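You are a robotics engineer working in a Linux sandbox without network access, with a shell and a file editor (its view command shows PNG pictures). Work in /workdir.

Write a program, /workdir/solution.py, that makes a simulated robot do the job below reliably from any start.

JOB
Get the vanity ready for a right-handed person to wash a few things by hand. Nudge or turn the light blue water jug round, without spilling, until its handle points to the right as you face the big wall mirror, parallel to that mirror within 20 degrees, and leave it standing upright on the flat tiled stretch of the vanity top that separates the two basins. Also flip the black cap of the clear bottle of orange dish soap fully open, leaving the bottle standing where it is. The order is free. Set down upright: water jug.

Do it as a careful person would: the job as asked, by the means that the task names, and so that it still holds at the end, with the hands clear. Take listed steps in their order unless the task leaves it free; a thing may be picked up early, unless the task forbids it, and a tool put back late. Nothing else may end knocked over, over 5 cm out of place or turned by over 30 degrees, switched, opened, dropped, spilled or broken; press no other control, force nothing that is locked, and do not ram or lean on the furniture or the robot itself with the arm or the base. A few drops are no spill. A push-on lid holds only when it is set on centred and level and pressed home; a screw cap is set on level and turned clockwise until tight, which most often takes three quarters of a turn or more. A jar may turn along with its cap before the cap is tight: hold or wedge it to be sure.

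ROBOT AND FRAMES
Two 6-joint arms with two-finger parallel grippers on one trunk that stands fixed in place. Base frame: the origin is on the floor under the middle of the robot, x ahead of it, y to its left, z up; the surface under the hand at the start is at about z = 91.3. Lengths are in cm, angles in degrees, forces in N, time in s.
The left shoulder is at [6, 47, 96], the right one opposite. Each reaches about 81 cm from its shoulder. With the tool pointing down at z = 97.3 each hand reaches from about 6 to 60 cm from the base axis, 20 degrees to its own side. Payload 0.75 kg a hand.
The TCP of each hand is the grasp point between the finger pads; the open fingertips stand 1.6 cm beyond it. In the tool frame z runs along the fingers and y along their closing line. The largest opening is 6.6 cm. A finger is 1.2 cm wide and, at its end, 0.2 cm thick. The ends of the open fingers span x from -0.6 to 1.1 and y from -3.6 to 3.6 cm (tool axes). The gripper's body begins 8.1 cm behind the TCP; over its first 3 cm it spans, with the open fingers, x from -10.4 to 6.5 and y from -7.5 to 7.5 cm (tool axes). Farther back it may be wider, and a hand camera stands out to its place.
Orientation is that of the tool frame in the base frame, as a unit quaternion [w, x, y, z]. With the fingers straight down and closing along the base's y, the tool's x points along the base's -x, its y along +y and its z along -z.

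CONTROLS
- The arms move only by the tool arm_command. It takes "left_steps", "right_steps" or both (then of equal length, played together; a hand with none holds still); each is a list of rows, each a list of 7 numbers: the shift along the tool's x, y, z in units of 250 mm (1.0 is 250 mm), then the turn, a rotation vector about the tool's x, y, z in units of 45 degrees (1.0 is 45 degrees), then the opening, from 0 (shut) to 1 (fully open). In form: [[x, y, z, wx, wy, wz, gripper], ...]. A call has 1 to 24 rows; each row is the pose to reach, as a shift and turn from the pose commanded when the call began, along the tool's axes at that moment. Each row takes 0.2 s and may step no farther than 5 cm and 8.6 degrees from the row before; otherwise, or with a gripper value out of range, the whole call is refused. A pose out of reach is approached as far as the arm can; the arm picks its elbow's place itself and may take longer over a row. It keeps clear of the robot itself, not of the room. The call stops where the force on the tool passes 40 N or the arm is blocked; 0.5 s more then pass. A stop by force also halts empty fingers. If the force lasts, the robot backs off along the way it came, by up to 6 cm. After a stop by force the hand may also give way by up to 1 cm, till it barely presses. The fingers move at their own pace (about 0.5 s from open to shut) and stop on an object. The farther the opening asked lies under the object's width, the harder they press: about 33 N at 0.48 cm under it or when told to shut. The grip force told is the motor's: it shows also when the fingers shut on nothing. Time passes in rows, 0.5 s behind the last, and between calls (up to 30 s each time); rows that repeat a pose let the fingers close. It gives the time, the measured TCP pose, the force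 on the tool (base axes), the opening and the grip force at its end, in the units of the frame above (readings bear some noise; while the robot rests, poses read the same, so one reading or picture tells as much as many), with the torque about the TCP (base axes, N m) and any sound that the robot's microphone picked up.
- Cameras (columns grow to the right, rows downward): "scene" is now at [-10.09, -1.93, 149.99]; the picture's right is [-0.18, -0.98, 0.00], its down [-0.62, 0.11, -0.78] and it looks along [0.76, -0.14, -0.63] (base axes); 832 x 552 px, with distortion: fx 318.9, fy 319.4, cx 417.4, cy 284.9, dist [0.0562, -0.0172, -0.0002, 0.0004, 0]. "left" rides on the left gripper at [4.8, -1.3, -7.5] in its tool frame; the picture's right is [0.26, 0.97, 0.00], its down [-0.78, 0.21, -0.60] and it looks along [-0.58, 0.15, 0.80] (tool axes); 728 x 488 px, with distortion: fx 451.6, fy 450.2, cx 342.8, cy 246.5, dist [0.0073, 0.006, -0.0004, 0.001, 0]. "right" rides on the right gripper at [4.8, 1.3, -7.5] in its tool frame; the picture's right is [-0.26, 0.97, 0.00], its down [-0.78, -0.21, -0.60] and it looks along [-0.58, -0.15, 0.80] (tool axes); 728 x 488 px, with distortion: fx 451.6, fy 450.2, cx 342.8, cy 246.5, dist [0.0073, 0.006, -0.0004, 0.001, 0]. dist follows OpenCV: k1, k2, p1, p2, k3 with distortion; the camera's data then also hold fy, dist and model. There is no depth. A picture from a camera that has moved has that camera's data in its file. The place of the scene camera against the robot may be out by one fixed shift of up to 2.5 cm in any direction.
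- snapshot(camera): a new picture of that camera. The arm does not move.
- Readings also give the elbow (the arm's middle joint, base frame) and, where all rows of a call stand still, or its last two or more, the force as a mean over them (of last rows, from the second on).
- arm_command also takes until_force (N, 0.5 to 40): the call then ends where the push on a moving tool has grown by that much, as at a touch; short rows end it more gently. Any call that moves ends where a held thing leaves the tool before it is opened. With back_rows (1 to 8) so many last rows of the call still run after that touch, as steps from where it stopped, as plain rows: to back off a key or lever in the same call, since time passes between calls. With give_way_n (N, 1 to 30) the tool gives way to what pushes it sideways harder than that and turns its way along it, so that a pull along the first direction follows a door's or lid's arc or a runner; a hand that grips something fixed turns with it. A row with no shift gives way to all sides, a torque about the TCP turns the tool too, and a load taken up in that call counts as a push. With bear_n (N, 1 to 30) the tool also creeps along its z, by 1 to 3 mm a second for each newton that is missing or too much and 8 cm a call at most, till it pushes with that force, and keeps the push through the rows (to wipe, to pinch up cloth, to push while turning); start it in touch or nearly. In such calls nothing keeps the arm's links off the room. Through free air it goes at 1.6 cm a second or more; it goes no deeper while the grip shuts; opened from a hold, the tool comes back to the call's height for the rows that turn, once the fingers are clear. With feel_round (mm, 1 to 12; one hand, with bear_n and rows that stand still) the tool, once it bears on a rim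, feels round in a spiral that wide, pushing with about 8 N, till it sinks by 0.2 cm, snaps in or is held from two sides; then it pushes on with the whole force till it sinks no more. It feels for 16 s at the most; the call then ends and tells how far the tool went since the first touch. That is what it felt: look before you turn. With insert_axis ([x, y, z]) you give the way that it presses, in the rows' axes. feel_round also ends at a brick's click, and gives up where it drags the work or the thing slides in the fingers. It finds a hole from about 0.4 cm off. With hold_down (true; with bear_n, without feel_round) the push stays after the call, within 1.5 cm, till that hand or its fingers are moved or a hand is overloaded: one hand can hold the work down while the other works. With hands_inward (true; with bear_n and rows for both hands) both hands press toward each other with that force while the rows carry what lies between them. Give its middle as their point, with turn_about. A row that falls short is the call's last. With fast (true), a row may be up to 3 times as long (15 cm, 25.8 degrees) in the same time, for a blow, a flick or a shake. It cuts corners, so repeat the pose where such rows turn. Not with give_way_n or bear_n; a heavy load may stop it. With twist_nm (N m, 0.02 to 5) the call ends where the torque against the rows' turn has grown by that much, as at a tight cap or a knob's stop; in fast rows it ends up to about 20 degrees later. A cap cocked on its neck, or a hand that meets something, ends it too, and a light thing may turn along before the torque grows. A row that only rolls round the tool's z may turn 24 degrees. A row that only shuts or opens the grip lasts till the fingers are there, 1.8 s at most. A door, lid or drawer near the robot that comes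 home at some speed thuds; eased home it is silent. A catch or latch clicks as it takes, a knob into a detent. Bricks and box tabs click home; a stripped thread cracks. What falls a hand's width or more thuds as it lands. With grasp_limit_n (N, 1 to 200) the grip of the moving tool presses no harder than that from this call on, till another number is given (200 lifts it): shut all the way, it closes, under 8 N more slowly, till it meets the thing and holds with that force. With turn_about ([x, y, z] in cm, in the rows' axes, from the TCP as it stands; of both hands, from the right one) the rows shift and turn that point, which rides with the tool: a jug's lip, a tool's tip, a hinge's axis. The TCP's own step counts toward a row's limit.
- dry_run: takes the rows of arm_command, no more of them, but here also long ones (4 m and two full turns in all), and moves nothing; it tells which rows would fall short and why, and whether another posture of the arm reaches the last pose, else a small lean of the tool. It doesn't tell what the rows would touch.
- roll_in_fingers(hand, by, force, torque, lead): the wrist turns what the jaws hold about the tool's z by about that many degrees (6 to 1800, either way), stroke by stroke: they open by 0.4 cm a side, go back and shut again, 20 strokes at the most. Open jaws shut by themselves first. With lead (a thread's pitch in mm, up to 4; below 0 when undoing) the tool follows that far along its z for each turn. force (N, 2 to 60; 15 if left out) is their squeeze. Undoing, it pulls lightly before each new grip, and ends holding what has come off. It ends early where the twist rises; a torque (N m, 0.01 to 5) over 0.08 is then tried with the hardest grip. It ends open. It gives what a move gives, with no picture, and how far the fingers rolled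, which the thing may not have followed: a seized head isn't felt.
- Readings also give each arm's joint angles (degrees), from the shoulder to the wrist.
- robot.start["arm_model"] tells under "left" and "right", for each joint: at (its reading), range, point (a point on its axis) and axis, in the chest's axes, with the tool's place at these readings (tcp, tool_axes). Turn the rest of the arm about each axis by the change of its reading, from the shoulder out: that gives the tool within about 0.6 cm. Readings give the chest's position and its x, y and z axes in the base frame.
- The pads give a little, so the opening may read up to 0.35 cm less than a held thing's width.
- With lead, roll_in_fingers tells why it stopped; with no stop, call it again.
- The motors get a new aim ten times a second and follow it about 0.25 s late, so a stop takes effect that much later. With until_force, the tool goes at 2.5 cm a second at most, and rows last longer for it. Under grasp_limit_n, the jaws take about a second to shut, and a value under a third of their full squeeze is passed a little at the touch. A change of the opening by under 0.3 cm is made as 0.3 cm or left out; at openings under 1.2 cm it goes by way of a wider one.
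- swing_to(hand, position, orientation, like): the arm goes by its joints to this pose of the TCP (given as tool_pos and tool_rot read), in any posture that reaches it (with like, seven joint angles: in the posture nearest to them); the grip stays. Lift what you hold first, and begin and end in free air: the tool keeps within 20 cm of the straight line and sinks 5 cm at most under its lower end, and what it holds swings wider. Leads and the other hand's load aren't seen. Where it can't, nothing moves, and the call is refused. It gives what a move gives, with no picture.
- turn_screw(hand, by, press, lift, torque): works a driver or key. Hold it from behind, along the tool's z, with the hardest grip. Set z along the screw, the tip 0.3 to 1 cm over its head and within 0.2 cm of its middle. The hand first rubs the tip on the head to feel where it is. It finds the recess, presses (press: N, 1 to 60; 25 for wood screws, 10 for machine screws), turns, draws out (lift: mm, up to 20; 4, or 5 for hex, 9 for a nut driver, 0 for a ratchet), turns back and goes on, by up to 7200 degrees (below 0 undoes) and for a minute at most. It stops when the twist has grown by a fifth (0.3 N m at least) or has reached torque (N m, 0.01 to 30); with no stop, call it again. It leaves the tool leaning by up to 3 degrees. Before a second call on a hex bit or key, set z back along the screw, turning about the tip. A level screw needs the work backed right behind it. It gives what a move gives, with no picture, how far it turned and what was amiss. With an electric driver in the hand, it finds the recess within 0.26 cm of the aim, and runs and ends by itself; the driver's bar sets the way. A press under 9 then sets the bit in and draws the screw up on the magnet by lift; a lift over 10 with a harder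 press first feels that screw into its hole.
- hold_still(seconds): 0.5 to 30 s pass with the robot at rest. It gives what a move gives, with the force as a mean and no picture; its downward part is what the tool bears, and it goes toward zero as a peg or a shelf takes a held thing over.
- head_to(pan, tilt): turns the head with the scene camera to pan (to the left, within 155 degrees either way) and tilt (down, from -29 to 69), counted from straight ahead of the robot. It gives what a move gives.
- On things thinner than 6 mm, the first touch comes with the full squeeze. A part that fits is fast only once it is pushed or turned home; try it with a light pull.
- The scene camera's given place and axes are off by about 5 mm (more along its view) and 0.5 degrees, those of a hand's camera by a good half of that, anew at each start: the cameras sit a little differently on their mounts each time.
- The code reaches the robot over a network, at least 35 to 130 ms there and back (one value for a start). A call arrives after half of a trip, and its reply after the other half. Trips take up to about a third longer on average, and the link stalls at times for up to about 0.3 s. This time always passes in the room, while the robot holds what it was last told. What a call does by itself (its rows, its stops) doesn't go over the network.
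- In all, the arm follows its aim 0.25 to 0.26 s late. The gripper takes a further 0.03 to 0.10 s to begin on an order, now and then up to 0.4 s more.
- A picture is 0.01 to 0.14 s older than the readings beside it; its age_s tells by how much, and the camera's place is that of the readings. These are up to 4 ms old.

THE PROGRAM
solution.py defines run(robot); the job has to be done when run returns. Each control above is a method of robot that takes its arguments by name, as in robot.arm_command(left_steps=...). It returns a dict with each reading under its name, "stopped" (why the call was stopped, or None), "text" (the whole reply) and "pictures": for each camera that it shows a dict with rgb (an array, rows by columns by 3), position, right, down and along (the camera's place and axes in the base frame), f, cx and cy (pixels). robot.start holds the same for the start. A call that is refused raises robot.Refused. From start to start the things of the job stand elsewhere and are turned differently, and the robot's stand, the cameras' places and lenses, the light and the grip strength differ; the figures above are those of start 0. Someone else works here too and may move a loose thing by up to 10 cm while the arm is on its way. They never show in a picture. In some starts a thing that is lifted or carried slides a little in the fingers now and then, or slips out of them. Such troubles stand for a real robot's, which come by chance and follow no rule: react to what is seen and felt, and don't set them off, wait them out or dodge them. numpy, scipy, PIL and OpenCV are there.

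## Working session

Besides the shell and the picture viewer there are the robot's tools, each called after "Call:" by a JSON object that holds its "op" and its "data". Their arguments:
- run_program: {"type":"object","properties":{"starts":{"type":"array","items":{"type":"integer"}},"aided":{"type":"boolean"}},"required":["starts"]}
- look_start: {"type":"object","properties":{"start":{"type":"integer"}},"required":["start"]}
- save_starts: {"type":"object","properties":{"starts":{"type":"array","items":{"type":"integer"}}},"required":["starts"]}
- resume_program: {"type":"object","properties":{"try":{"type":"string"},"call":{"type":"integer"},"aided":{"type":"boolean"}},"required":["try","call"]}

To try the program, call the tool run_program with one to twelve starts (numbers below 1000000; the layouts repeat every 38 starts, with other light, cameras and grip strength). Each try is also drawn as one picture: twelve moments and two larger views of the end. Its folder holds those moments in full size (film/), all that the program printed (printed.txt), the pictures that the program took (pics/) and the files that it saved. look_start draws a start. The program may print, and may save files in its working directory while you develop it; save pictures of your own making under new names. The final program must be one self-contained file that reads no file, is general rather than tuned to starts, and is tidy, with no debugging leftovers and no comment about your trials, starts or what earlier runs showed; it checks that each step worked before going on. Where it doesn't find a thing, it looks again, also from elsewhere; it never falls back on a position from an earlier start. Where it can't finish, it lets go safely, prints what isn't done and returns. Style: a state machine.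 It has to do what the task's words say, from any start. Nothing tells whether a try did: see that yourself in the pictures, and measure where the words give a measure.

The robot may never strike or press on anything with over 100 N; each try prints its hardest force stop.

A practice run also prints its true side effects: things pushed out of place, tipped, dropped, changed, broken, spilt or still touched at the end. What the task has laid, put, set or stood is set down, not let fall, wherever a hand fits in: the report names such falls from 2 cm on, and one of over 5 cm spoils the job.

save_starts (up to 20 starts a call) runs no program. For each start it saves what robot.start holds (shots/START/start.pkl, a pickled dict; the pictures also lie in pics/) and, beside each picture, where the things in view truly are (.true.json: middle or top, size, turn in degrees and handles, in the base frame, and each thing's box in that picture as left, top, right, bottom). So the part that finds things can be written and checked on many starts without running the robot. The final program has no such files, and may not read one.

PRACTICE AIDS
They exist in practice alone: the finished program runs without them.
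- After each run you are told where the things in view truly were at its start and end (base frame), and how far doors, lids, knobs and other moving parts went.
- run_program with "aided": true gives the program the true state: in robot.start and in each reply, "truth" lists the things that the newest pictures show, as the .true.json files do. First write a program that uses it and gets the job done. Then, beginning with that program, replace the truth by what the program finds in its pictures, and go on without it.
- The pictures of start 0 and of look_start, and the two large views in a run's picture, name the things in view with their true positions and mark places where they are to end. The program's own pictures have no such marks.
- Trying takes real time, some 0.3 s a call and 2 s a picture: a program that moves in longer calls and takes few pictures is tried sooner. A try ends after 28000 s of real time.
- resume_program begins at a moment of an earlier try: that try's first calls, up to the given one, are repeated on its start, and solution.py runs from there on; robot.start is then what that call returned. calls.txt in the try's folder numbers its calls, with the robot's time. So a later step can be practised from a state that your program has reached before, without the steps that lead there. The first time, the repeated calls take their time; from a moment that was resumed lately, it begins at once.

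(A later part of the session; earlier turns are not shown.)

```bash
cd /workdir; cat src/d_arm.py src/d2_moves.py
```

```text
# ---------------------------------------------------------------- the arms

class Arm:
    """One arm. Its joints come to rest short of their aims, so motions lead them by that lag."""

    def __init__(self, robot, side):
        self.robot, self.side = robot, side
        model = robot.start['arm_model'][side]
        chest, origin = np.array(robot.start['chest axes']).T, robot.start['chest position']
        self.moving = [i for i, axis in enumerate(model['axis']) if np.linalg.norm(axis) > 0.5]
        self.home = np.array(model['at'], float)[self.moving]
        self.limits = np.array(model['range'], float)[self.moving].T
        self.limits[0, 2] = STRAIGHT_ELBOW
        self.pivots = np.array(model['point'])[self.moving] @ chest.T + origin
        self.axes = [unit(chest @ model['axis'][i]) for i in self.moving]
        self.home_pose = chest @ model['tcp'] + origin, chest @ orthonormal(model['tool_axes'])
        self.shoulder = self.pivots[1]
        self.lag = {1: np.array([-0.1, -0.3, -0.45, -0.3, -0.1, -0.1]),
                    -1: np.array([0.1, 1.8, 0.65, 0.1, 0.5, 0.1])}
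        self.opening = OPENING
        self.note(robot.start)
        self.aim = self.pose()
        self.camera = HandCamera(robot.start['pictures'][side], self.home_pose, self.width)

    def note(self, reply):
        self.joints = np.array(reply[self.side + '_joint angles'], float)[self.moving]
        self.width = reply[self.side + '_grip_width']

    def forward(self, joints):
        """The tool's pose at these joint angles, and how it changes with them."""
        frame, shift, axes, pivots = np.eye(3), np.zeros(3), [], []
        for axis, pivot, change in zip(self.axes, self.pivots, joints - self.home):
            axes.append(frame @ axis)
            pivots.append(frame @ pivot + shift)
            frame = frame @ rotation(axis * change)
            shift = pivots[-1] - frame @ pivot
        place = frame @ self.home_pose[0] + shift
        jacobian = np.vstack([np.radians(np.cross(axes, place - pivots)).T, np.transpose(axes)])
        return (place, frame @ self.home_pose[1]), jacobian

    def pose(self, joints=None):
        return self.forward(self.joints if joints is None else joints)[0]

    def inverse(self, pose, joints):
        """The joint angles near these that come closest to the pose, and whether they reach it."""
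        weight = np.array([1, 1, 1, 0.3, 0.3, 0.3])
        for _ in range(40):
            (place, frame), jacobian = self.forward(joints)
            error = np.r_[pose[0] - place, rotation_vector(pose[1] @ frame.T)] * weight
            if np.linalg.norm(error) < 0.005:
                return joints, True
            jacobian = jacobian * weight[:, None]
            step = jacobian.T @ np.linalg.solve(jacobian @ jacobian.T + 1e-4 * np.eye(6), error)
            joints = np.clip(joints + step * min(1, 15 / np.abs(step).max()), *self.limits)
        return joints, False

    def stretch(self, pose):
        """How far the wrist is from the shoulder."""
        return np.linalg.norm(pose[0] + pose[1] @ WRIST - self.shoulder)

    def eased(self, pose):
        """The pose, leaned outward about the TCP as far as it takes to be within reach."""
        across = np.cross(toward(heading_of(pose[0] - self.shoulder)), UP)
        for lean in range(0, 60, 3):
            leaned = pose[0], rotation(across * lean) @ pose[1]
            if self.stretch(leaned) < MAX_STRETCH - 1:
                break
        return leaned

    def posture(self, poses):
        """Joint angles for the first pose from which all of them can be passed, or None."""
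        if max(self.stretch(pose) for pose in poses) > MAX_STRETCH:
            return None
        waist = heading_of(poses[0][0] - self.shoulder)
        for roll in sorted((-140, 0, 140), key=lambda roll: abs(roll - self.joints[5])):
            path = [np.array([waist, 0.0, 90.0, 0.0, 50.0, roll])]
            for pose in poses:
                joints, reached = self.inverse(pose, path[-1])
                margin = np.minimum(joints - self.limits[0], self.limits[1] - joints).min()
                if not reached or margin < 5 or joints[4] < 14:
                    break
                path.append(joints)
            else:
                return path[1]
        return None

    def command(self, poses):
        """Send the tool through these poses, one row each. Trouble if the robot stops."""
        for first in range(0, len(poses), 24):
            place, frame = self.aim
            part = poses[first:first + 24]
            rows = [[*(frame.T @ (p - place) / 25), *(rotation_vector(frame.T @ f) / 45),
                     self.opening / OPENING] for p, f in part]
            reply = self.robot.arm_command(**{self.side + '_steps': np.array(rows).tolist()})
            self.note(reply)
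            self.aim = self.pose() if reply['stopped'] else part[-1]
            if reply['stopped']:
                raise Trouble('the %s arm stopped: %s' % (self.side, reply['stopped']))

    def drive(self, path, free=False):
        """Bring the joints themselves along this path. In free air their lag is measured anew."""
        start = self.joints
        passed, way = start.copy(), np.zeros(6, int)
        aims = self.inverse(self.aim, start)[0].copy()
        rows = [self.aim]
        for wanted in path:
            for j, change in enumerate(wanted - passed):
                if abs(change) > 0.08 or change * way[j] > 0:
                    way[j], passed[j] = np.sign(change), wanted[j]
                    aims[j] = wanted[j] - self.lag[way[j]][j]
            rows += between(rows[-1], self.pose(aims), 4.8, 8.3)
        self.command(rows[1:] + rows[-1:])
        for j in np.flatnonzero(way) if free else ():
            miss = self.joints[j] - aims[j] - self.lag[way[j]][j]
            if (self.joints[j] - start[j]) * way[j] > 0.15 or miss * way[j] < 0:
                self.lag[way[j]][j] += 0.5 * np.clip(miss, -1, 1)

    def follow(self, poses, free=False):
        """Bring the tool through these poses."""
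        path = [self.joints]
        for pose in poses:
            path.append(self.inverse(pose, path[-1])[0])
        self.drive(path[1:], free)

    def glide(self, pose, step=2.0, free=True):
        """Move in a straight line."""
        self.follow(between(self.pose(), pose, step, 5.0), free)

    def travel(self, joints):
        """Move by the joints through free air, with the shoulder raising the way to an arch."""
        start, first, last = self.joints, self.pose()[0], self.pose(joints)[0]
        n = max(2, math.ceil(np.abs(joints - start).max() / 6.5),
                math.ceil(np.linalg.norm(last - first) / 3))
        path = []
        for share in np.arange(1, n + 1) / n:
            path.append(start + (joints - start) * share)
            (place, _), jacobian = self.forward(path[-1])
            arch = first[2] + (last - first)[2] * share + min(n / 3, 3) * math.sin(math.pi * share)
            path[-1][1] += max(0, arch - place[2]) / jacobian[2, 1]
        self.drive(path)

    def reach(self, poses):
        """Travel to the first of these poses that the arm can take."""
        for pose in poses:
            joints = self.posture([pose])
            if joints is not None:
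                return self.travel(joints)
        raise Trouble('the %s arm cannot reach that far' % self.side)

    def place(self, corner, target, frame, tolerance):
        """Bring a point of the tool to the target, in as many small moves as it takes."""
        for _ in range(6):
            place, now = self.pose()
            askew = np.linalg.norm(rotation_vector(now.T @ frame))
            if np.abs(place + now @ corner - target).max() < tolerance and askew < 3:
                return
            wanted = frame if askew > 1.5 else now
            self.glide((target - wanted @ corner, wanted), step=0.7)

    def grip(self, opening):
        """Set the fingers and give the width at which they come to rest."""
        self.opening = opening
        self.command([self.aim] * 5)
        return self.width

    def lift(self, height):
        place, frame = self.pose()
        self.follow([self.eased((place + UP * height * k / 6, frame)) for k in range(1, 7)])

    def look(self):
        picture = self.robot.snapshot(camera=self.side)['pictures'][self.side]
        return self.camera.view(picture, self.pose(), self.width)


# ---------------------------------------------------------------- the motions

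class Stroke:
    """A slide and then a turn of the jug, held by its wall at the heading `hold` from its axis."""

    PAD = np.array([0.2, 0.0, -1.2])     # the point of the tool that comes just under the rim

    def __init__(self, hold, side, lean, slide, turn):
        self.hold, self.side, self.lean, self.slide, self.turn = hold, side, lean, slide, turn

    def pose(self, rim, hold):
        frame = tool_frame(hold + self.side, self.lean)
        return rim + (JUG_RIM - 0.25) * toward(hold) - 0.3 * UP - frame @ self.PAD, frame

    def approach(self, arm, rim):
        return [arm.eased(self.pose(rim + height * UP, self.hold)) for height in range(7, 0, -1)
                ] + [self.pose(rim, self.hold)]

    def poses(self, rim, step=0.6, turn=4.5):
        slides = np.linspace(0, 1, 2 + int(np.linalg.norm(self.slide) / step))
        turns = np.linspace(0, self.turn, 2 + int(abs(self.turn) / turn))
        return ([self.pose(rim + k * self.slide, self.hold) for k in slides]
                + [self.pose(rim + self.slide, self.hold + angle) for angle in turns])

    def posture(self, arm, rim):
        poses = self.poses(rim, 5, 20)
        if max(arm.stretch(pose) for pose in poses) > MAX_STRETCH - 1:
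            return None
        return arm.posture(self.approach(arm, rim)[:1] + poses)


class Lever:
    """The fingers lie across the collar, tips past its far edge, and rock over that edge."""

    def __init__(self, hinge, skew, lean, stroke):
        self.back, self.ahead, self.stroke = toward(hinge), toward(hinge + skew), stroke
        self.frame = tool_frame(hinge + skew, lean, 180)
        self.start = None

    def corner(self, cap, height):
        return cap + 1.3 * self.ahead + height * UP

    def pose(self, cap, height):
        return self.corner(cap, height) - self.frame @ TIP_LOW, self.frame

    def poses(self, cap, start, turn=2):
        place, frame = start
        edge = cap + self.back
        rocks = [rotation(np.cross(UP, self.back) * angle)
                 for angle in np.linspace(0, self.stroke, 1 + self.stroke // turn)]
        return [(edge + rock @ (place - edge), rock @ frame) for rock in rocks]

    def posture(self, arm, cap):
        above = self.pose(cap - 3 * self.ahead, 4)
        return arm.posture([above] + self.poses(cap, self.pose(cap, 0), 8))


class Push:
    """The shut fingertips go in under the raised lid and round its hinge, a little past its stop."""

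    def __init__(self, hinge, skew, lean):
        self.back = toward(hinge)
        self.frame = tool_frame(hinge + skew, lean, 180)

    def front(self, cap):
        return cap - 2.6 * self.back + 1.1 * UP

    def poses(self, cap, turn=7):
        hinge = cap + HINGE[0] * self.back + HINGE[2] * UP
        poses = []
        for angle in np.linspace(30, LID_OPEN + 8, 128 // turn):
            point = hinge + 2.0 * rotation(np.cross(UP, self.back) * angle) @ -self.back
            corner = TIP_HIGH + (TIP_LOW - TIP_HIGH) * np.clip((angle - 90) / 60, 0, 1)
            poses.append((point - self.frame @ corner, self.frame))
        start = self.front(cap) - self.frame @ TIP_HIGH, self.frame
        return between(start, poses[0], 0.4, 5) + poses[1:]

    def posture(self, arm, cap):
        above = cap - 2 * self.back + 4 * UP, self.frame
        return arm.posture([above] + self.poses(cap, 40))


def plan_lever(arm, cap, hinge):
    for stroke, lean in ((34, 64), (32, 66), (28, 66), (22, 68), (16, 68)):
        for skew in SKEWS:
            lever = Lever(hinge, skew, lean, stroke)
            if lever.posture(arm, cap) is not None:
                return lever
    raise Trouble('the lid is out of reach')


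def plan_push(arm, cap, hinge):
    for lean in (48, 54, 60, 66):
        for skew in SKEWS:
            push = Push(hinge, skew, lean)
            if push.posture(arm, cap) is not None:
                return push
    raise Trouble('the lid is out of reach')
```

```bash
cd /workdir; cat src/e_job.py; cat src/w.py 2>/dev/null || cat dev/w.py
```

```text
# ---------------------------------------------------------------- the job

class State(enum.Enum):
    FIND_JUG = enum.auto()
    INSPECT_JUG = enum.auto()
    GRIP_JUG = enum.auto()
    TURN_JUG = enum.auto()
    FIND_BOTTLE = enum.auto()
    GRIP_LID = enum.auto()
    LEVER_LID = enum.auto()
    PUSH_LID = enum.auto()
    CHECK_LID = enum.auto()
    CHOOSE = enum.auto()
    REVIEW = enum.auto()
    END = enum.auto()


class Part:
    """One of the job's two parts, with the arm that does it."""

    def __init__(self, name, arm, first):
        self.name, self.arm, self.first = name, arm, first
        self.done, self.tries = False, 0

    def count_try(self):
        self.tries += 1
        if self.tries > MAX_TRIES:
            raise Trouble('too many tries')


class Job:
    """The state machine: each state is the method of its name and gives the next state."""

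    def __init__(self, robot):
        self.robot = robot
        self.left, self.right = Arm(robot, 'left'), Arm(robot, 'right')
        self.parts = [Part('turning the jug', self.left, State.FIND_JUG),
                      Part('opening the cap', self.right, State.FIND_BOTTLE)]
        self.part = None
        self.goal = None        # the heading that the handle is to have
        self.rim = self.handle = self.stroke = None
        self.cap = self.hinge = self.lever = None
        self.lid = 0.0

    def run(self):
        state = State.CHOOSE
        while state is not State.END:
            try:
                state = getattr(self, state.name.lower())()
            except (Trouble, self.robot.Refused) as trouble:
                print('%s: %s' % (state.name, trouble))
                self.let_go()
                state = State.END if state is State.REVIEW else State.CHOOSE
        for part in self.parts:
            print('%s: %s' % ('Done' if part.done else 'NOT done', part.name))

    def choose(self):
        """Take up a part that is still open."""
        for part in self.parts:
            if not part.done and part.tries < MAX_TRIES:
                self.part = part
                return part.first
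        return State.REVIEW

    def finish(self):
        self.part.done = True
        self.part.arm.travel(self.part.arm.home)
        return State.CHOOSE

    def let_go(self):
        """Open the working hand, raise it clear and take it home."""
        arm = self.part.arm
        for step in (lambda: arm.grip(OPENING), lambda: arm.lift(8), lambda: arm.travel(arm.home)):
            try:
                step()
            except (Trouble, self.robot.Refused) as trouble:
                print('Letting go: %s' % trouble)

    def search(self, find, name):
        """Look for a thing with the scene camera, turning the head while it is not found."""
        for head in (None, (0, 42), (25, 45), (-25, 40), (0, 55)):
            if head:
                self.robot.head_to(pan=head[0], tilt=head[1])
            view = View(self.robot.snapshot(camera='scene')['pictures']['scene'])
            place = find(view)
            if place is not None:
                return view, place
        raise Trouble('%s is not in sight' % name)

    def review(self):
        """With both hands away, see that what was done still holds."""
        jug, cap = self.parts
        if jug.done:
            jug.done = False
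            view, rim = self.search(find_jug, 'the jug')
            handle = find_handle((view, rim))
            jug.done = handle is not None and abs(wrap(handle - self.goal)) < 16
            if not jug.done:
                return State.CHOOSE
        if cap.done:
            cap.done = False
            self.search(find_bottle, 'the upright bottle')
            cap.done = True
        return State.END

    # The jug.

    def find_jug(self):
        """Find the jug and the mirror, and hold the left camera over the jug."""
        self.part.count_try()
        view, self.rim = self.search(find_jug, 'the jug')
        if self.goal is None:
            self.goal = Counter(view).facing() - 90
        self.hover()
        return State.INSPECT_JUG

    def hover(self):
        outward = heading_of(self.rim - self.left.shoulder)
        side = 1 if self.left.joints[5] > 0 else -1
        self.left.reach(
            self.left.camera.pose_facing(self.rim, 30, tool_frame(outward + swerve, lean, 180))
            for lean in (40, 48, 56, 64) for swerve in (25 * side, -25 * side))

    def inspect_jug(self):
        """Measure the handle's heading and the room round the jug; plan what is left to do."""
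        view = self.left.look()
        self.rim = find_jug(view, self.rim, 8)
        if self.rim is None:
            raise Trouble('the jug is not under the hand')
        scene, rim = self.search(find_jug, 'the jug')
        if np.linalg.norm((rim - self.rim)[:2]) > 6:
            raise Trouble('the jug has moved')
        self.handle = find_handle((view, self.rim), (scene, rim))
        if self.handle is None:
            raise Trouble('the handle does not show')
        counter, turn = Counter(scene), wrap(self.goal - self.handle)
        shifts, room = counter.room(scene, rim)
        here = room.flat[np.linalg.norm(shifts, axis=-1).argmin()]
        print('The handle is %.0f degrees off, with %.0f cm of room round the jug' % (turn, here))
        if abs(turn) < 9 and (here > 6.5 or self.part.tries > 3):
            return self.finish()
        self.stroke = self.plan_stroke(turn, shifts, room)
        return State.GRIP_JUG

    def plan_stroke(self, turn, shifts, room):
        """Choose a slide to a roomy place, the shortest that lets the arm make the turn."""
        distance = np.linalg.norm((self.rim + shifts - self.left.shoulder)[..., :2], axis=-1)
        cost = np.linalg.norm(shifts, axis=-1) + 2.5 * np.maximum(0, 11 - room) + 99 * (room < 6)
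        for limit, share, steepest in ((54, 1, 24), (49, 1, 36), (49, 0.5, 36), (49, 0, 48)):
            _, slide = best_of(-cost - 2.0 * np.maximum(0, distance - limit), shifts)
            for lean in sorted(range(-steepest, steepest + 1, 12), key=abs):
                for hold in (90, -90, 70, -70, 110, -110, 50, -50, 130, -130):
                    for side in (90, -90):
                        stroke = Stroke(self.handle + hold, side, lean, slide, turn * share)
                        if stroke.posture(self.left, self.rim) is not None:
                            return stroke
        raise Trouble('the jug is out of reach')

    def grip_jug(self):
        """Take the jug's wall from above, with one finger inside and one outside."""
        arm, stroke = self.left, self.stroke
        arm.travel(stroke.posture(arm, self.rim))
        rim = find_jug(arm.look(), self.rim, 4)
        if rim is None or np.linalg.norm(rim - self.rim) > 3.5:
            raise Trouble('the jug is not where it was')
        self.rim = rim
        arm.follow(stroke.approach(arm, rim), free=True)
        if not 0.05 < arm.grip(0) < 1.5:
            raise Trouble('the fingers did not close on the jug')
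        return State.TURN_JUG

    def turn_jug(self):
        """Slide and turn the jug, pressing down a little so that it stays flat on the tiles."""
        self.part.count_try()
        self.left.follow(self.stroke.poses(self.rim - 0.8 * UP))
        self.left.grip(OPENING)
        self.left.lift(8)
        self.rim = self.rim + self.stroke.slide
        self.hover()
        return State.INSPECT_JUG

    # The cap.

    def find_bottle(self):
        """Find the bottle, then its cap from nearby, then the way in which the lid swings."""
        self.part.count_try()
        arm = self.right
        _, self.cap = self.search(find_bottle, 'the bottle')
        outward = heading_of(self.cap - arm.shoulder)
        swerve = (15, 25, 10)[self.part.tries % 3]
        arm.reach(arm.camera.pose_facing(self.cap, 18, tool_frame(outward + swerve, lean, 180))
                  for lean in (58, 66, 74))
        if self.lid >= LID_AJAR:
            self.see_cap(LID_ANGLES, 7)
            return State.CHECK_LID
        self.see_cap((0,), 7, outward)
        arm.reach(arm.camera.pose_at(self.cap + 13.5 * UP + beyond * toward(outward),
                                     tool_frame(outward + swerve, lean, 180))
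                  for beyond in (1.5, 0.5, -0.5, -2) for lean in (42, 48, 54, 58))
        hinge = find_hinge(self.see_cap((0,), 3.5, outward), self.cap)
        if hinge is not None:
            self.hinge = hinge
            return State.GRIP_LID
        if self.hinge is None:
            raise Trouble("the lid's tab does not show")
        return State.CHECK_LID

    def see_cap(self, lids, reach, heading=None):
        """Measure the cap's place and the lid's angle with the right camera."""
        view = self.right.look()
        seen = find_cap(view, self.cap, self.hinge if heading is None else heading, lids, reach)
        if seen is None:
            raise Trouble('the cap is not where it was')
        self.cap, self.lid = seen
        return view

    def grip_lid(self):
        """Rest the fingers on the collar on both sides of the lid, and pinch the lid."""
        arm = self.right
        self.lever = lever = plan_lever(arm, self.cap, self.hinge)
        arm.travel(lever.posture(arm, self.cap))
        for height, reach, tolerance in ((1.3, 3.5, 0.3), (0.35, 1.5, 0.12)):
            self.see_cap((self.lid,), reach)
            arm.place(TIP_LOW, lever.corner(self.cap, height), lever.frame, tolerance)
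        arm.grip(2.35)
        place, frame = arm.pose()
        arm.glide((place - (0.3 + PRESS) * UP, frame), step=0.3, free=False)
        if not 1.7 < arm.grip(0) < 2.3:
            raise Trouble('the fingers did not close on the lid')
        lever.start = np.r_[place[:2], arm.pose()[0][2]], frame
        return State.LEVER_LID

    def lever_lid(self):
        """Rock the hand over the collar's far edge, which draws the lid out of its catch."""
        self.part.count_try()
        arm = self.right
        arm.follow([(place - PRESS * UP, frame)
                    for place, frame in self.lever.poses(self.cap, self.lever.start)])
        place, frame = arm.pose()
        arm.glide((place + 0.1 * UP, frame), free=False)
        arm.grip(OPENING)
        self.withdraw()
        return State.CHECK_LID

    def withdraw(self):
        place, frame = self.right.pose()
        self.right.glide((place + 3.5 * UP - 3 * toward(self.hinge), frame), step=1)

    def push_lid(self):
        """Slip the shut fingertips under the lid and sweep it round to its stop."""
        self.part.count_try()
        arm = self.right
        push = plan_push(arm, self.cap, self.hinge)
        arm.travel(push.posture(arm, self.cap))
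        self.see_cap((self.lid,), 3)
        front = push.front(self.cap)
        arm.place(TIP_HIGH, front, push.frame, 0.5)
        arm.grip(0)
        arm.place(TIP_HIGH, front, push.frame, 0.15)
        arm.follow(push.poses(self.cap))
        self.withdraw()
        arm.grip(OPENING)
        return State.CHECK_LID

    def check_lid(self):
        """Measure the lid's angle from the side, and choose what it needs next."""
        arm = self.right
        middle = self.cap + 1.3 * toward(self.hinge)
        arm.reach(arm.camera.pose_facing(middle, 15, tool_frame(self.hinge + swerve, lean, 180))
                  for swerve in (65, 55, 45, -55, 35, -45, -35) for lean in (84, 78))
        self.see_cap(LID_ANGLES, 3.5)
        print('The lid stands at %.0f degrees' % self.lid)
        if self.lid > LID_OPEN - 5:
            return self.finish()
        return State.GRIP_LID if self.lid < LID_AJAR else State.PUSH_LID


def run(robot):
    Job(robot).run()


# ---- development wrapper
import pickle as _pk
np.set_printoptions(precision=2, suppress=True, linewidth=200)
_L = []; _T = {}; _F = []; _S = {'t': 0, 'f': 0}
def _truth():
    j, b, l = (_T.get(k) for k in ('water jug', 'dish soap bottle', 'dish soap bottle lid'))
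    return ' '.join([f"J{j['centre']} y{j['yaw']} t{j['tilt']}" if j else '', f"B{b['centre']} y{b['yaw']} t{b['tilt']}" if b else '', f"L{l.get('now')}" if l else ''])
class _Robot:
    def __init__(s, r): s.r = r; s.start = r.start; s.Refused = r.Refused
    def __getattr__(s, n):
        def call(**k):
            rep = getattr(s.r, n)(**k)
            for t in rep.get('truth') or []: _T[t['name']] = t
            _S['t'] = rep.get('time_s', _S['t'])
            if n == 'arm_command':
                side = list(k)[0][:-6]; _S['f'] = max(_S['f'], np.linalg.norm(rep[side + '_wrist_force']))
                if 'sound' in rep['text'].lower() or 'heard' in rep['text'].lower(): print('   SOUND', [l for l in rep['text'].splitlines() if 'sound' in l.lower() or 'heard' in l.lower()])
            _L.append((_S.get('state'), n, {a: b for a, b in rep.items() if a != 'text'}))
            return rep
        return call
_fo = fit_outline
def fit_outline(*a):
    r = _fo(*a); _F.append(r); return r
_be = bearing
def bearing(*a):
    r = _be(*a); print('   bearing plain %.2f at %.0f' % r); return r
def _wrapf(name):
    f = globals()[name]
    def g(*a, **k):
        _F.clear(); r = f(*a, **k)
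        if _F: print('  ', name, _F[-1][0], 'share %.2f' % _F[-1][1], '|', _truth())
        else: print('  ', name, r)
        _L.append((_S.get('state'), name, (a[0].position, a[0].axes, list(_F), a[1:])))
        return r
    globals()[name] = g
for _n in ('find_jug', 'find_cap', 'find_bottle'): _wrapf(_n)
def _wraps(name):
    f = getattr(Job, name)
    def g(self):
        _S['state'] = name; _S['f'] = 0
        if name != 'choose': print('%s t=%.0f call %d' % (name, _S['t'], sum(1 for l in _L if not l[1].startswith('find_'))))
        if name == 'grip_jug': k = self.stroke; print('   stroke', f'turn {k.turn:.0f} slide {k.slide[:2]} lean {k.lean} hold {wrap(k.hold-self.handle):.0f} side {k.side}')
        try: return f(self)
        finally:
            if _S['f'] > 25: print('   force %.0f' % _S['f'])
    setattr(Job, name, g)
for _s in State:
    if _s is not State.END: _wraps(_s.name.lower())
_grip = Arm.grip
def _g(self, o):
    w = _grip(self, o)
    if o < 6: print('   grip', o, '->', w, 'at', self.pose()[0])
    return w
Arm.grip = _g
_place = Arm.place
def _p(self, corner, target, frame, tol):
    n = len(_L); _place(self, corner, target, frame, tol); p, f = self.pose()
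    print('   place', len(_L) - n, 'moves, miss', p + f @ corner - target, 'askew %.1f' % np.linalg.norm(rotation_vector(f.T @ frame)))
Arm.place = _p
def run(robot):
    try: Job(_Robot(robot)).run()
    finally:
        print('end t=%.0f' % _S['t']); _pk.dump(_L, open('log.pkl', 'wb'))
```

```bash
cd /workdir; grep -n "def find_hinge" -A12 dev/sol.py solution.py | head -40; cat dev/mock.py; cat dev/rp.py; cat dev/rd.py; cat dev/crops.py; cat runs/017_start37/printed.txt | head -60
```

```text
import pickle,sys,time,json,io,contextlib
import sol
from sol import *
from multiprocessing import Pool
np.set_printoptions(precision=1,suppress=True,linewidth=220)
real_jug=sol.find_jug; real_handle=sol.find_handle
BODY=np.array([[x,y,z] for x in(-6.5,0,6.5) for y in(-5,0,5) for z in(-8.1,-11)]+[[0.3,y*w,z] for y in(-1,1) for w,z in((3.4,1.6),(4,-1),(5,-4))]+[[7,0,-6],[7,0,-12],[0,0,-20]])
class Mock:
    class Refused(Exception): pass
    def __init__(s,n,dj=(0,0),db=(0,0),dh=0):
        s.start=pickle.load(open(f'/workdir/shots/{n}/start.pkl','rb'))
        T={t['name']:t for t in json.load(open(f'/workdir/shots/{n}/pics/000_scene.true.json'))['things']}
        j=T['water jug']; s.rim=np.array(j['centre'])-1.7*toward(j['yaw'])+[*dj,0]; s.rim[2]=105.4; s.rim0=s.rim.copy(); s.handle=j['yaw']; s.cap=np.array(T['dish soap bottle']['centre'])+9.5*UP+[*db,0]; s.lid=0; s.hinge=28+dh
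        s.A={k:Arm(s,k) for k in('left','right')}; s.rows=0; s.held=None; s.clear={}; s.notes=[]
    def arm_command(s,**k):
        (key,rows),=k.items(); side=key[:-6]; a=s.A[side]; P,F=a.aim; prev=np.zeros(7)
        import inspect
        names=[f.function for f in inspect.stack(0)]; state=[n for n in names if n.upper() in State.__members__][0]; how='travel' if 'travel' in names else 'other'
        for r in rows:
            r=np.array(r); assert np.linalg.norm(r[:3]-prev[:3])*25<5.001; prev=r
            a.aim=P+F@r[:3]*25,F@rotation(r[3:6]*45); j,ok=a.inverse(a.aim,a.joints)
            if not ok: s.notes.append('short '+state)
            if np.abs(j-a.joints).max()>20: s.notes.append(f'jump {state} {np.abs(j-a.joints).max():.0f}')
            a.joints=j; a.width=r[6]*6.6; s.rows+=1
            if how=='travel':
                pts=BODY@a.aim[1].T+a.aim[0]
                dj=np.hypot(np.maximum(np.linalg.norm((pts-s.rim)[:,:2],axis=1)-5.5,0),np.maximum(pts[:,2]-105.4,0)).min()
                db=np.hypot(np.maximum(np.linalg.norm((pts-s.cap)[:,:2],axis=1)-2.0,0),np.maximum(pts[:,2]-s.cap[2]-1.5,0)).min()
                s.clear[state]=min(s.clear.get(state,99),dj,db)
        w=a.width
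        if w<.1: w=0.27 if side=='left' else 1.9
        return {'stopped':None,side+'_joint angles':list(np.insert(a.joints,2,0)),side+'_grip_width':w}
    def snapshot(s,camera): return {'pictures':{camera:s.start['pictures'][camera]}}
def one(args):
    n=args[0]; m=Mock(*args)
    sol.Arm.look=lambda self:'hand'
    sol.find_jug=lambda v,near=None,reach=0: m.rim.copy()
    sol.find_handle=lambda *a: m.handle
    sol.find_bottle=lambda v: m.cap.copy()
    sol.find_cap=lambda v,*a:(m.cap.copy(),m.lid)
    sol.find_hinge=lambda v,c:m.hinge
    class J(Job):
        def turn_jug(s):
            k=s.stroke; m.notes.append(f'[turn {k.turn:.0f} slide {k.slide[:2]} lean {k.lean} hold {wrap(k.hold-s.handle):.0f} side {k.side}]')
            m.rim=m.rim+k.slide; m.handle+=k.turn; return Job.turn_jug(s)
        def lever_lid(s):
            m.lid=s.lever.stroke; m.notes.append(f'[lever {s.lever.stroke} skew {wrap(heading_of(s.lever.ahead)-m.hinge):.0f} j {s.right.joints}]'); return Job.lever_lid(s)
        def push_lid(s): m.lid=150; return Job.push_lid(s)
    room=sol.Counter.room; cache={}
    def room2(c,v,rim):
        if 'r' not in cache: cache['r']=room(c,v,m.rim0-[*(args[1] if len(args)>1 else (0,0)),0])[1]
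        return (c.places-rim)*[1,1,0],cache['r']
    sol.Counter.room=room2
    o=io.StringIO(); t0=time.time()
    with contextlib.redirect_stdout(o): J(m).run()
    sol.Counter.room=room
    bad=[l for l in o.getvalue().splitlines() if l.split(':')[0].isupper() or 'NOT' in l]
    return f'{args} {time.time()-t0:.0f}s rows {m.rows} {" ".join(dict.fromkeys(m.notes))} low {({k:round(float(v),1) for k,v in m.clear.items() if v<2.5})} {list(dict.fromkeys(bad))}'
if __name__=='__main__':
    cases=eval(sys.argv[1]) if len(sys.argv)>1 else [(n,) for n in range(38)]
    with Pool(2) as p:
        for l in p.imap(one,cases): print(l,flush=True)
import pickle,glob,sys,time,os
import sol
from sol import *
from PIL import Image
np.set_printoptions(precision=2,suppress=True,linewidth=200)
class R: pass
def cases(name,runs):
    """(run, state, picture, view, args, truth)"""
    for run in runs:
        f=glob.glob(f'/workdir/runs/{run}*/log.pkl')
        if not f: continue
        L=pickle.load(open(f[0],'rb')); T={}; W={'left':6.6,'right':6.6}
        for st,n,rep in L:
            if n==name:
                v=View(pic); v.position,v.axes=rep[0],rep[1]
                if cam!='scene':
                    k='shots' ; s0=pickle.load(open('/workdir/shots/0/start.pkl','rb')) if not hasattr(cases,'s0') else cases.s0; cases.s0=s0
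                    if not hasattr(cases,'A'): r=R(); r.start=s0; cases.A={k:Arm(r,k) for k in('left','right')}
                    c=cases.A[cam].camera; c.certainty=0 if W[cam]>6.4 else 1
                    fr=v.axes@c.axes.T; v2=c.view(pic,(v.position-fr@c.position,fr),W[cam]); v.usable=v2.usable
                yield os.path.basename(os.path.dirname(f[0])),st,cam,pic,v,rep[3],dict(T)
            elif isinstance(rep,dict):
                for t in rep.get('truth') or []: T[t['name']]=t
                for k in W: W[k]=rep.get(k+'_grip_width',W[k])
                if n=='snapshot': (cam,pic),=rep['pictures'].items()
def sheet(ims,cols,out='/workdir/view/a.png'):
    ims=list(ims); ims+=[ims[0]*0]*(-len(ims)%cols)
    Image.fromarray(np.vstack([np.hstack(ims[i:i+cols]) for i in range(0,len(ims),cols)])).save(out)
def label(im,t):
    im=np.ascontiguousarray(im); cv2.putText(im,t,(3,14),0,.45,(255,255,0),1,cv2.LINE_AA); return im
from rp import *
d,a,b=sys.argv[1],int(sys.argv[2]),int(sys.argv[3]); side=sys.argv[4] if len(sys.argv)>4 else 'right'
L=[l for l in pickle.load(open(glob.glob(f'/workdir/runs/{d}*/log.pkl')[0],'rb')) if isinstance(l[2],dict)]
from scipy.spatial.transform import Rotation as Ro
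for i,(st,n,r) in enumerate(L,1):
    if a<=i<=b and n!='snapshot':
        q=r[side+'_tool_rot']; F=Ro.from_quat([*q[1:],q[0]]).as_matrix(); P=np.array(r[side+'_tool_pos'])
        T={t['name']:t for t in r.get('truth') or []}; B=T.get('dish soap bottle' if side=='right' else 'water jug',{})
        print(i,st,P,'low',P+F@TIP_LOW,'lean %.1f'%np.degrees(np.arccos(-F[2,2])),'w',r[side+'_grip_width'],r[side+'_grasp_force'],'F',r[side+'_wrist_force'],r[side+'_torque'],B.get('centre'),B.get('yaw'),B.get('tilt'),T.get('dish soap bottle lid',{}).get('now'))
from rp import *
# crops.py run_dir... : all cap views with their fit
ims=[]
for d in sys.argv[1].split(','):
    L=pickle.load(open(glob.glob(f'/workdir/runs/{d}*/log.pkl')[0],'rb')); T={}; k=0
    for st,n,rep in L:
        if n=='find_cap':
            k+=1
            if len(sys.argv)>2 and not eval(sys.argv[2]): continue
            v=View(pic); v.position,v.axes=rep[0],rep[1]; im=(255*(pic['rgb']/255.)**.6).astype('uint8'); c=rep[3][0]
            if rep[2]:
                x=rep[2][-1][0]; c=x[:3]
                for part in cap_parts(v,x): cv2.polylines(im,[cv2.convexHull((v.project(part)*16).astype('int32'))],True,(255,0,0),1,cv2.LINE_AA,4)
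            c=np.clip(v.project(c).astype(int),0,[728,488]); ims.append(label(np.pad(im,((200,200),(200,200),(0,0)))[c[1]+50:c[1]+350,c[0]+50:c[0]+350],f'{d} {k} {st} {T.get("dish soap bottle lid",{}).get("now")}'))
        elif isinstance(rep,dict):
            for t in rep.get('truth') or []: T[t['name']]=t
            if n=='snapshot': (cam,pic),=rep['pictures'].items()
sheet(ims,6)
find_jug t=0 call 0
   find_jug [ 56.71  21.41 106.05   0.96   0.12] share 0.90 | J[57.8, 24.0, 98.3] y76.0 t0 B[62.8, -26.2, 100.8] y-62.0 t0 L-0.0
   force 27
inspect_jug t=8 call 3
   find_jug [ 57.01  25.22 105.84   3.63   0.91] share 0.76 | J[57.8, 24.0, 98.3] y76.0 t0 B[62.8, -26.2, 100.8] y-62.0 t0 L-0.0
   find_jug [ 56.76  21.5  106.     0.37   0.03] share 0.88 | J[57.8, 24.0, 98.3] y76.0 t0 B[62.8, -26.2, 100.8] y-62.0 t0 L-0.0
   bearing plain 0.16 at 74
   bearing plain 0.34 at 78
The handle is -168 degrees off, with 10 cm of room round the jug
grip_jug t=8 call 5
   stroke turn -84 slide [-8.95 -3.73] lean 0 hold 90 side 90
   find_jug [ 56.58  21.89 105.35   3.32   0.36] share 0.82 | J[57.8, 24.0, 98.3] y76.0 t0 B[62.8, -26.2, 100.8] y-62.0 t0 L-0.0
   grip 0 -> 0.27 at [ 51.5   22.43 103.78]
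   force 28
turn_jug t=17 call 9
inspect_jug t=32 call 14
   find_jug [ 49.07  21.36 105.68   2.31   0.69] share 0.94 | J[51.2, 18.2, 98.3] y4.0 t0 B[62.8, -26.2, 100.8] y-62.0 t0 L-0.0
   find_jug [ 48.65  17.79 105.78   0.     0.07] share 0.90 | J[51.2, 18.2, 98.3] y4.0 t0 B[62.8, -26.2, 100.8] y-62.0 t0 L-0.0
   bearing plain 0.52 at 2
   bearing plain 0.00 at -162
The handle is -92 degrees off, with 10 cm of room round the jug
grip_jug t=32 call 16
   stroke turn -92 slide [-0.04  0.08] lean 0 hold -130 side 90
   find_jug [ 49.09  18.36 105.82   3.62  -1.26] share 0.96 | J[51.2, 18.2, 98.3] y4.0 t0 B[62.8, -26.2, 100.8] y-62.0 t0 L-0.0
   grip 0 -> 0.32 at [ 46.47  14.33 104.54]
turn_jug t=44 call 21
inspect_jug t=63 call 27
   find_jug [ 50.43  20.95 104.9    1.63  -2.56] share 0.92 | J[48.9, 15.9, 98.3] y-84.0 t0 B[62.8, -26.2, 100.8] y-62.0 t0 L-0.0
   find_jug [ 48.26  17.9  105.9   -0.26  -0.02] share 0.85 | J[48.9, 15.9, 98.3] y-84.0 t0 B[62.8, -26.2, 100.8] y-62.0 t0 L-0.0
   bearing plain 0.20 at -90
   bearing plain 0.63 at -80
The handle is -10 degrees off, with 10 cm of room round the jug
grip_jug t=63 call 29
   stroke turn -10 slide [-0.27  0.44] lean 0 hold -90 side 90
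   find_jug [ 48.36  18.65 105.76   1.56  -0.4 ] share 0.81 | J[48.9, 15.9, 98.3] y-84.0 t0 B[62.8, -26.2, 100.8] y-62.0 t0 L-0.0
   grip 0 -> 0.27 at [ 43.5   17.55 104.05]
turn_jug t=76 call 34
inspect_jug t=86 call 38
   find_jug [ 47.2   22.75 105.82   0.41   0.08] share 0.93 | J[47.4, 17.0, 98.3] y-80.0 t0 B[62.8, -26.2, 100.8] y-62.0 t0 L-0.0
   find_jug [ 46.77  18.87 105.78   0.15   0.07] share 0.73 | J[47.4, 17.0, 98.3] y-80.0 t0 B[62.8, -26.2, 100.8] y-62.0 t0 L-0.0
   bearing plain 0.27 at -86
   bearing plain 0.64 at -76
The handle is -14 degrees off, with 10 cm of room round the jug
grip_jug t=86 call 40
   stroke turn -14 slide [-0.15  0.  ] lean 0 hold -90 side 90
   find_jug [ 46.55  19.33 105.84   1.26  -0.09] share 0.62 | J[47.4, 17.0, 98.3] y-80.0 t0 B[62.8, -26.2, 100.8] y-62.0 t0 L-0.0
   grip 0 -> 0.27 at [ 41.79  17.97 104.51]
turn_jug t=96 call 44
inspect_jug t=106 call 48
   find_jug [ 45.79  23.71 105.85   0.19  -0.02] share 0.93 | J[45.9, 18.0, 98.3] y-79.0 t0 B[62.8, -26.2, 100.8] y-62.0 t0 L-0.0
   find_jug [ 45.03  19.74 105.94   0.11  -0.06] share 0.80 | J[45.9, 18.0, 98.3] y-79.0 t0 B[62.8, -26.2, 100.8] y-62.0 t0 L-0.0
   bearing plain 0.31 at -86
   bearing plain 0.69 at -76
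The handle is -14 degrees off, with 10 cm of room round the jug
grip_jug t=106 call 50
   stroke turn -14 slide [-0.05  0.07] lean 0 hold 90 side 90
   find_jug [ 45.15  21.85 105.6    3.84  -0.97] share 0.71 | J[45.9, 18.0, 98.3] y-79.0 t0 B[62.8, -26.2, 100.8] y-62.0 t0 L-0.0
   grip 0 -> 0.55 at [ 49.96  23.17 104.59]
turn_jug t=123 call 55
inspect_jug t=139 call 60
```

```bash
cd /workdir; sed -n 60,140p runs/017_start37/printed.txt; cat dev/tv8.py; ls runs; cat runs/017_start32/printed.txt | sed -n 20,70p
```

```text
inspect_jug t=139 call 60
   find_jug [ 45.43  23.95 105.55   1.13   0.4 ] share 0.85 | J[45.4, 18.1, 98.3] y-90.0 t0 B[62.8, -26.2, 100.8] y-62.0 t0 L-0.0
   find_jug [ 44.96  19.95 105.98   0.15   0.14] share 0.79 | J[45.4, 18.1, 98.3] y-90.0 t0 B[62.8, -26.2, 100.8] y-62.0 t0 L-0.0
   bearing plain 0.25 at -96
   bearing plain 0.70 at -86
The handle is -4 degrees off, with 10 cm of room round the jug
find_bottle t=146 call 64
   find_bottle [ 62.  -25.5 110.3]
   find_cap [ 63.12 -26.32 109.56  -0.12  -0.28  20.94   0.  ] share 1.00 | J[45.4, 18.1, 98.3] y-90.0 t0 B[62.8, -26.2, 100.8] y-62.0 t0 L-0.0
   find_cap [ 63.05 -26.04 110.    -0.7   -0.36  20.84   0.  ] share 0.97 | J[45.4, 18.1, 98.3] y-90.0 t0 B[62.8, -26.2, 100.8] y-62.0 t0 L-0.0
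   bearing plain 0.54 at 106
   force 29
grip_lid t=154 call 69
GRIP_LID: the lid is out of reach
find_bottle t=164 call 72
   find_bottle [ 62.  -25.5 110.3]
   find_cap [ 63.04 -26.2  109.86  -0.29  -0.03  21.01   0.  ] share 0.97 | J[45.4, 18.1, 98.3] y-90.0 t0 B[62.8, -26.2, 100.8] y-62.0 t0 L-0.0
   find_cap [ 63.04 -26.14 110.33  -0.13  -0.85  25.16   0.11] share 0.86 | J[45.4, 18.1, 98.3] y-90.0 t0 B[62.8, -26.2, 100.8] y-62.0 t0 L-0.0
   bearing plain 0.64 at 110
   force 29
grip_lid t=173 call 78
GRIP_LID: the lid is out of reach
find_bottle t=184 call 82
   find_bottle [ 62.  -25.5 110.3]
   find_cap [ 63.05 -26.29 109.7   -0.09  -0.12  20.9    0.  ] share 1.00 | J[45.4, 18.1, 98.3] y-90.0 t0 B[62.8, -26.2, 100.8] y-62.0 t0 L-0.0
   find_cap [ 63.01 -26.08 110.28  -0.02  -0.92  25.43   1.16] share 0.88 | J[45.4, 18.1, 98.3] y-90.0 t0 B[62.8, -26.2, 100.8] y-62.0 t0 L-0.0
   bearing plain 0.61 at 106
   force 30
grip_lid t=192 call 87
GRIP_LID: the lid is out of reach
find_bottle t=203 call 91
   find_bottle [ 62.  -25.5 110.3]
   find_cap [ 63.13 -26.4  109.54  -0.26  -0.13  21.11   0.  ] share 1.00 | J[45.4, 18.1, 98.3] y-90.0 t0 B[62.8, -26.2, 100.8] y-62.0 t0 L-0.0
   find_cap [ 63.02 -26.02 109.92  -0.64  -0.52  20.52   0.  ] share 0.99 | J[45.4, 18.1, 98.3] y-90.0 t0 B[62.8, -26.2, 100.8] y-62.0 t0 L-0.0
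   bearing plain 0.44 at 100
   force 29
grip_lid t=211 call 96
GRIP_LID: the lid is out of reach
find_bottle t=221 call 99
   find_bottle [ 62.  -25.5 110.3]
   find_cap [ 63.04 -26.26 109.8   -0.19  -0.23  21.05   0.  ] share 0.97 | J[45.4, 18.1, 98.3] y-90.0 t0 B[62.8, -26.2, 100.8] y-62.0 t0 L-0.0
   find_cap [ 63.01 -26.11 110.31  -0.31  -0.97  25.24   0.73] share 0.90 | J[45.4, 18.1, 98.3] y-90.0 t0 B[62.8, -26.2, 100.8] y-62.0 t0 L-0.0
   bearing plain 0.60 at 110
   force 29
grip_lid t=230 call 105
GRIP_LID: the lid is out of reach
find_bottle t=241 call 109
   find_bottle [ 62.  -25.5 110.3]
   find_cap [ 63.08 -26.3  109.65  -0.39  -0.21  21.03   0.  ] share 1.00 | J[45.4, 18.1, 98.3] y-90.0 t0 B[62.8, -26.2, 100.8] y-62.0 t0 L-0.0
   find_cap [ 63.01 -26.08 110.3   -0.19  -0.94  25.05   0.54] share 0.86 | J[45.4, 18.1, 98.3] y-90.0 t0 B[62.8, -26.2, 100.8] y-62.0 t0 L-0.0
   bearing plain 0.65 at 110
   force 31
grip_lid t=249 call 114
GRIP_LID: the lid is out of reach
find_bottle t=260 call 118
   find_bottle [ 62.  -25.5 110.3]
   find_cap [ 63.1  -26.33 109.45  -0.06  -0.01  21.07   0.  ] share 1.00 | J[45.4, 18.1, 98.3] y-90.0 t0 B[62.8, -26.2, 100.8] y-62.0 t0 L-0.0
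   find_cap [ 63.06 -26.09 109.95  -0.63  -0.37  23.93  -7.15] share 0.98 | J[45.4, 18.1, 98.3] y-90.0 t0 B[62.8, -26.2, 100.8] y-62.0 t0 L-0.0
   bearing plain 0.56 at 104
   force 28
grip_lid t=268 call 123
GRIP_LID: the lid is out of reach
find_bottle t=277 call 126
   find_bottle [ 62.  -25.5 110.3]
   find_cap [ 63.02 -26.27 109.87  -0.09  -0.14  21.06   0.  ] share 0.97 | J[45.4, 18.1, 98.3] y-90.0 t0 B[62.8, -26.2, 100.8] y-62.0 t0 L-0.0
   find_cap [ 63.01 -26.07 110.33   0.05  -1.23  25.33   1.36] share 0.90 | J[45.4, 18.1, 98.3] y-90.0 t0 B[62.8, -26.2, 100.8] y-62.0 t0 L-0.0
   bearing plain 0.61 at 110
   force 28
grip_lid t=287 call 132
GRIP_LID: the lid is out of reach
review t=298 call 136
   find_jug [ 44.88  19.99 105.98   0.41  -0.12] share 0.86 | J[45.4, 18.1, 98.3] y-90.0 t0 B[62.8, -26.2, 100.8] y-62.0 t0 L-0.0
   bearing plain 0.72 at -86
Done: turning the jug
NOT done: opening the cap
end t=298
from rp import *
_fit=sol.fit_outline; fits=[]
def fo(*a,**k):
    r=_fit(*a,**k); fits.append(r); return r
sol.fit_outline=fo
import rp
for run in eval(sys.argv[1]):
  for name,st,cam,pic,v,args,T in cases('find_cap',[run]):
    if st!='check_lid': continue
    near,heading,lids,reach=args; heading=np.mean(heading)
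    true=T['dish soap bottle lid']['now']; th=T['dish soap bottle']['yaw']+90
    fits.clear(); t0=time.time(); seen=find_cap(v,near,(heading,),LID_ANGLES,reach)
    print(name,true,th,'->',seen and np.array(seen[1:]),[(round(f[0][6]),round((f[1]-.35)*f[2])) for f in fits],round(time.time()-t0,1))
    if true<1:
        fits.clear(); seen=find_cap(v,near,np.arange(-30,61,15.),(0,),reach)
        print('     ',np.array(seen[1:]),[(round(f[0][5]),round((f[1]-.35)*f[2])) for f in fits])
003_start15
004_start0
005_start0
006_start1
007_start0
008_start0
009_start0
010_start0
011_start0
012_start0
013_start0
014_start0
015_start0
016_start0
017_start12
017_start23
017_start32
017_start37
   bearing plain 0.52 at -156
   bearing plain 0.01 at -160
The handle is 66 degrees off, with 10 cm of room round the jug
grip_jug t=40 call 16
   stroke turn 66 slide [ 0.15 -0.05] lean 0 hold -90 side 90
   find_jug [ 42.54  13.65 105.79  -0.51   0.58] share 0.99 | J[40.5, 12.7, 98.3] y-160.0 t0 B[57.8, -31.2, 100.8] y-62.0 t0 L-0.0
   grip 0 -> 0.27 at [ 40.33  18.16 104.39]
turn_jug t=48 call 20
inspect_jug t=61 call 24
   find_jug [ 42.04  12.49 106.43  -1.23   0.67] share 0.96 | J[42.6, 11.1, 98.3] y-93.0 t0 B[57.8, -31.2, 100.8] y-62.0 t0 L-0.0
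   find_jug [ 43.54  15.39 105.73  -0.11  -0.1 ] share 0.83 | J[42.6, 11.1, 98.3] y-93.0 t0 B[57.8, -31.2, 100.8] y-62.0 t0 L-0.0
   bearing plain 0.27 at -92
   bearing plain 0.63 at -90
The handle is 0 degrees off, with 10 cm of room round the jug
find_bottle t=68 call 28
   find_bottle [ 57.5 -28.  110.3]
   find_cap [ 57.24 -30.86 109.61   0.6    0.04  20.25   0.  ] share 1.00 | J[42.6, 11.1, 98.3] y-93.0 t0 B[57.8, -31.2, 100.8] y-62.0 t0 L-0.0
   find_cap [ 57.45 -30.89 109.9   -0.26  -0.5   22.51   0.75] share 0.94 | J[42.6, 11.1, 98.3] y-93.0 t0 B[57.8, -31.2, 100.8] y-62.0 t0 L-0.0
   bearing plain 0.35 at 24
grip_lid t=77 call 33
   find_cap [ 57.49 -30.61 109.84   1.28   1.29  24.1   -1.37] share 0.96 | J[42.6, 11.1, 98.3] y-93.0 t0 B[57.8, -31.2, 100.8] y-62.0 t0 L-0.0
   place 1 moves, miss [0.12 0.   0.15] askew 0.7
   find_cap [ 57.48 -30.45 109.89   2.12   2.59  24.14  -1.37] share 0.78 | J[42.6, 11.1, 98.3] y-93.0 t0 B[57.8, -31.2, 100.8] y-62.0 t0 L-0.0
   place 1 moves, miss [ 0.05  0.02 -0.01] askew 0.9
   grip 2.35 -> 2.32 at [ 57.52 -30.48 111.06]
   grip 0 -> 1.85 at [ 57.57 -30.46 110.77]
lever_lid t=91 call 41
check_lid t=100 call 45
   find_cap [ 57.2  -30.47 109.35  -0.98   3.02  25.66   3.84] share 0.76 | J[42.6, 11.1, 98.3] y-93.0 t0 B[57.7, -31.2, 100.8] y-63.0 t0 L-0.0
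The lid stands at 4 degrees
   force 26
grip_lid t=103 call 47
   find_cap [ 57.46 -30.49 109.83   1.55   1.63  24.04  -1.57] share 0.94 | J[42.6, 11.1, 98.3] y-93.0 t0 B[57.7, -31.2, 100.8] y-63.0 t0 L-0.0
   place 1 moves, miss [-0.05 -0.04  0.  ] askew 0.5
   find_cap [ 57.32 -30.51 110.02   0.9    0.78  24.35  -1.57] share 0.91 | J[42.6, 11.1, 98.3] y-93.0 t0 B[57.7, -31.2, 100.8] y-63.0 t0 L-0.0
   place 2 moves, miss [ 0.04 -0.06 -0.02] askew 0.5
   grip 2.35 -> 2.3 at [ 57.32 -30.42 111.45]
   grip 0 -> 1.93 at [ 57.39 -30.49 110.87]
lever_lid t=120 call 56
check_lid t=130 call 60
   find_cap [ 57.06 -30.5  109.29  -0.92   2.93  25.76   3.51] share 0.78 | J[42.6, 11.1, 98.3] y-93.0 t0 B[57.6, -31.2, 100.8] y-63.0 t0 L-0.0
The lid stands at 4 degrees
   force 25
grip_lid t=133 call 62
   find_cap [ 57.39 -30.57 109.63   1.61   1.41  23.88  -0.38] share 0.98 | J[42.6, 11.1, 98.3] y-93.0 t0 B[57.6, -31.2, 100.8] y-63.0 t0 L-0.0
   place 1 moves, miss [ 0.08 -0.07  0.08] askew 0.8
   find_cap [ 57.22 -30.53 110.09   0.86   1.2   24.6    1.36] share 0.91 | J[42.6, 11.1, 98.3] y-93.0 t0 B[57.6, -31.2, 100.8] y-63.0 t0 L-0.0
   place 1 moves, miss [-0.12 -0.04  0.08] askew 0.6
   grip 2.35 -> 2.39 at [ 57.06 -30.48 111.53]
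   grip 0 -> 1.96 at [ 57.14 -30.62 110.77]
lever_lid t=149 call 70
```

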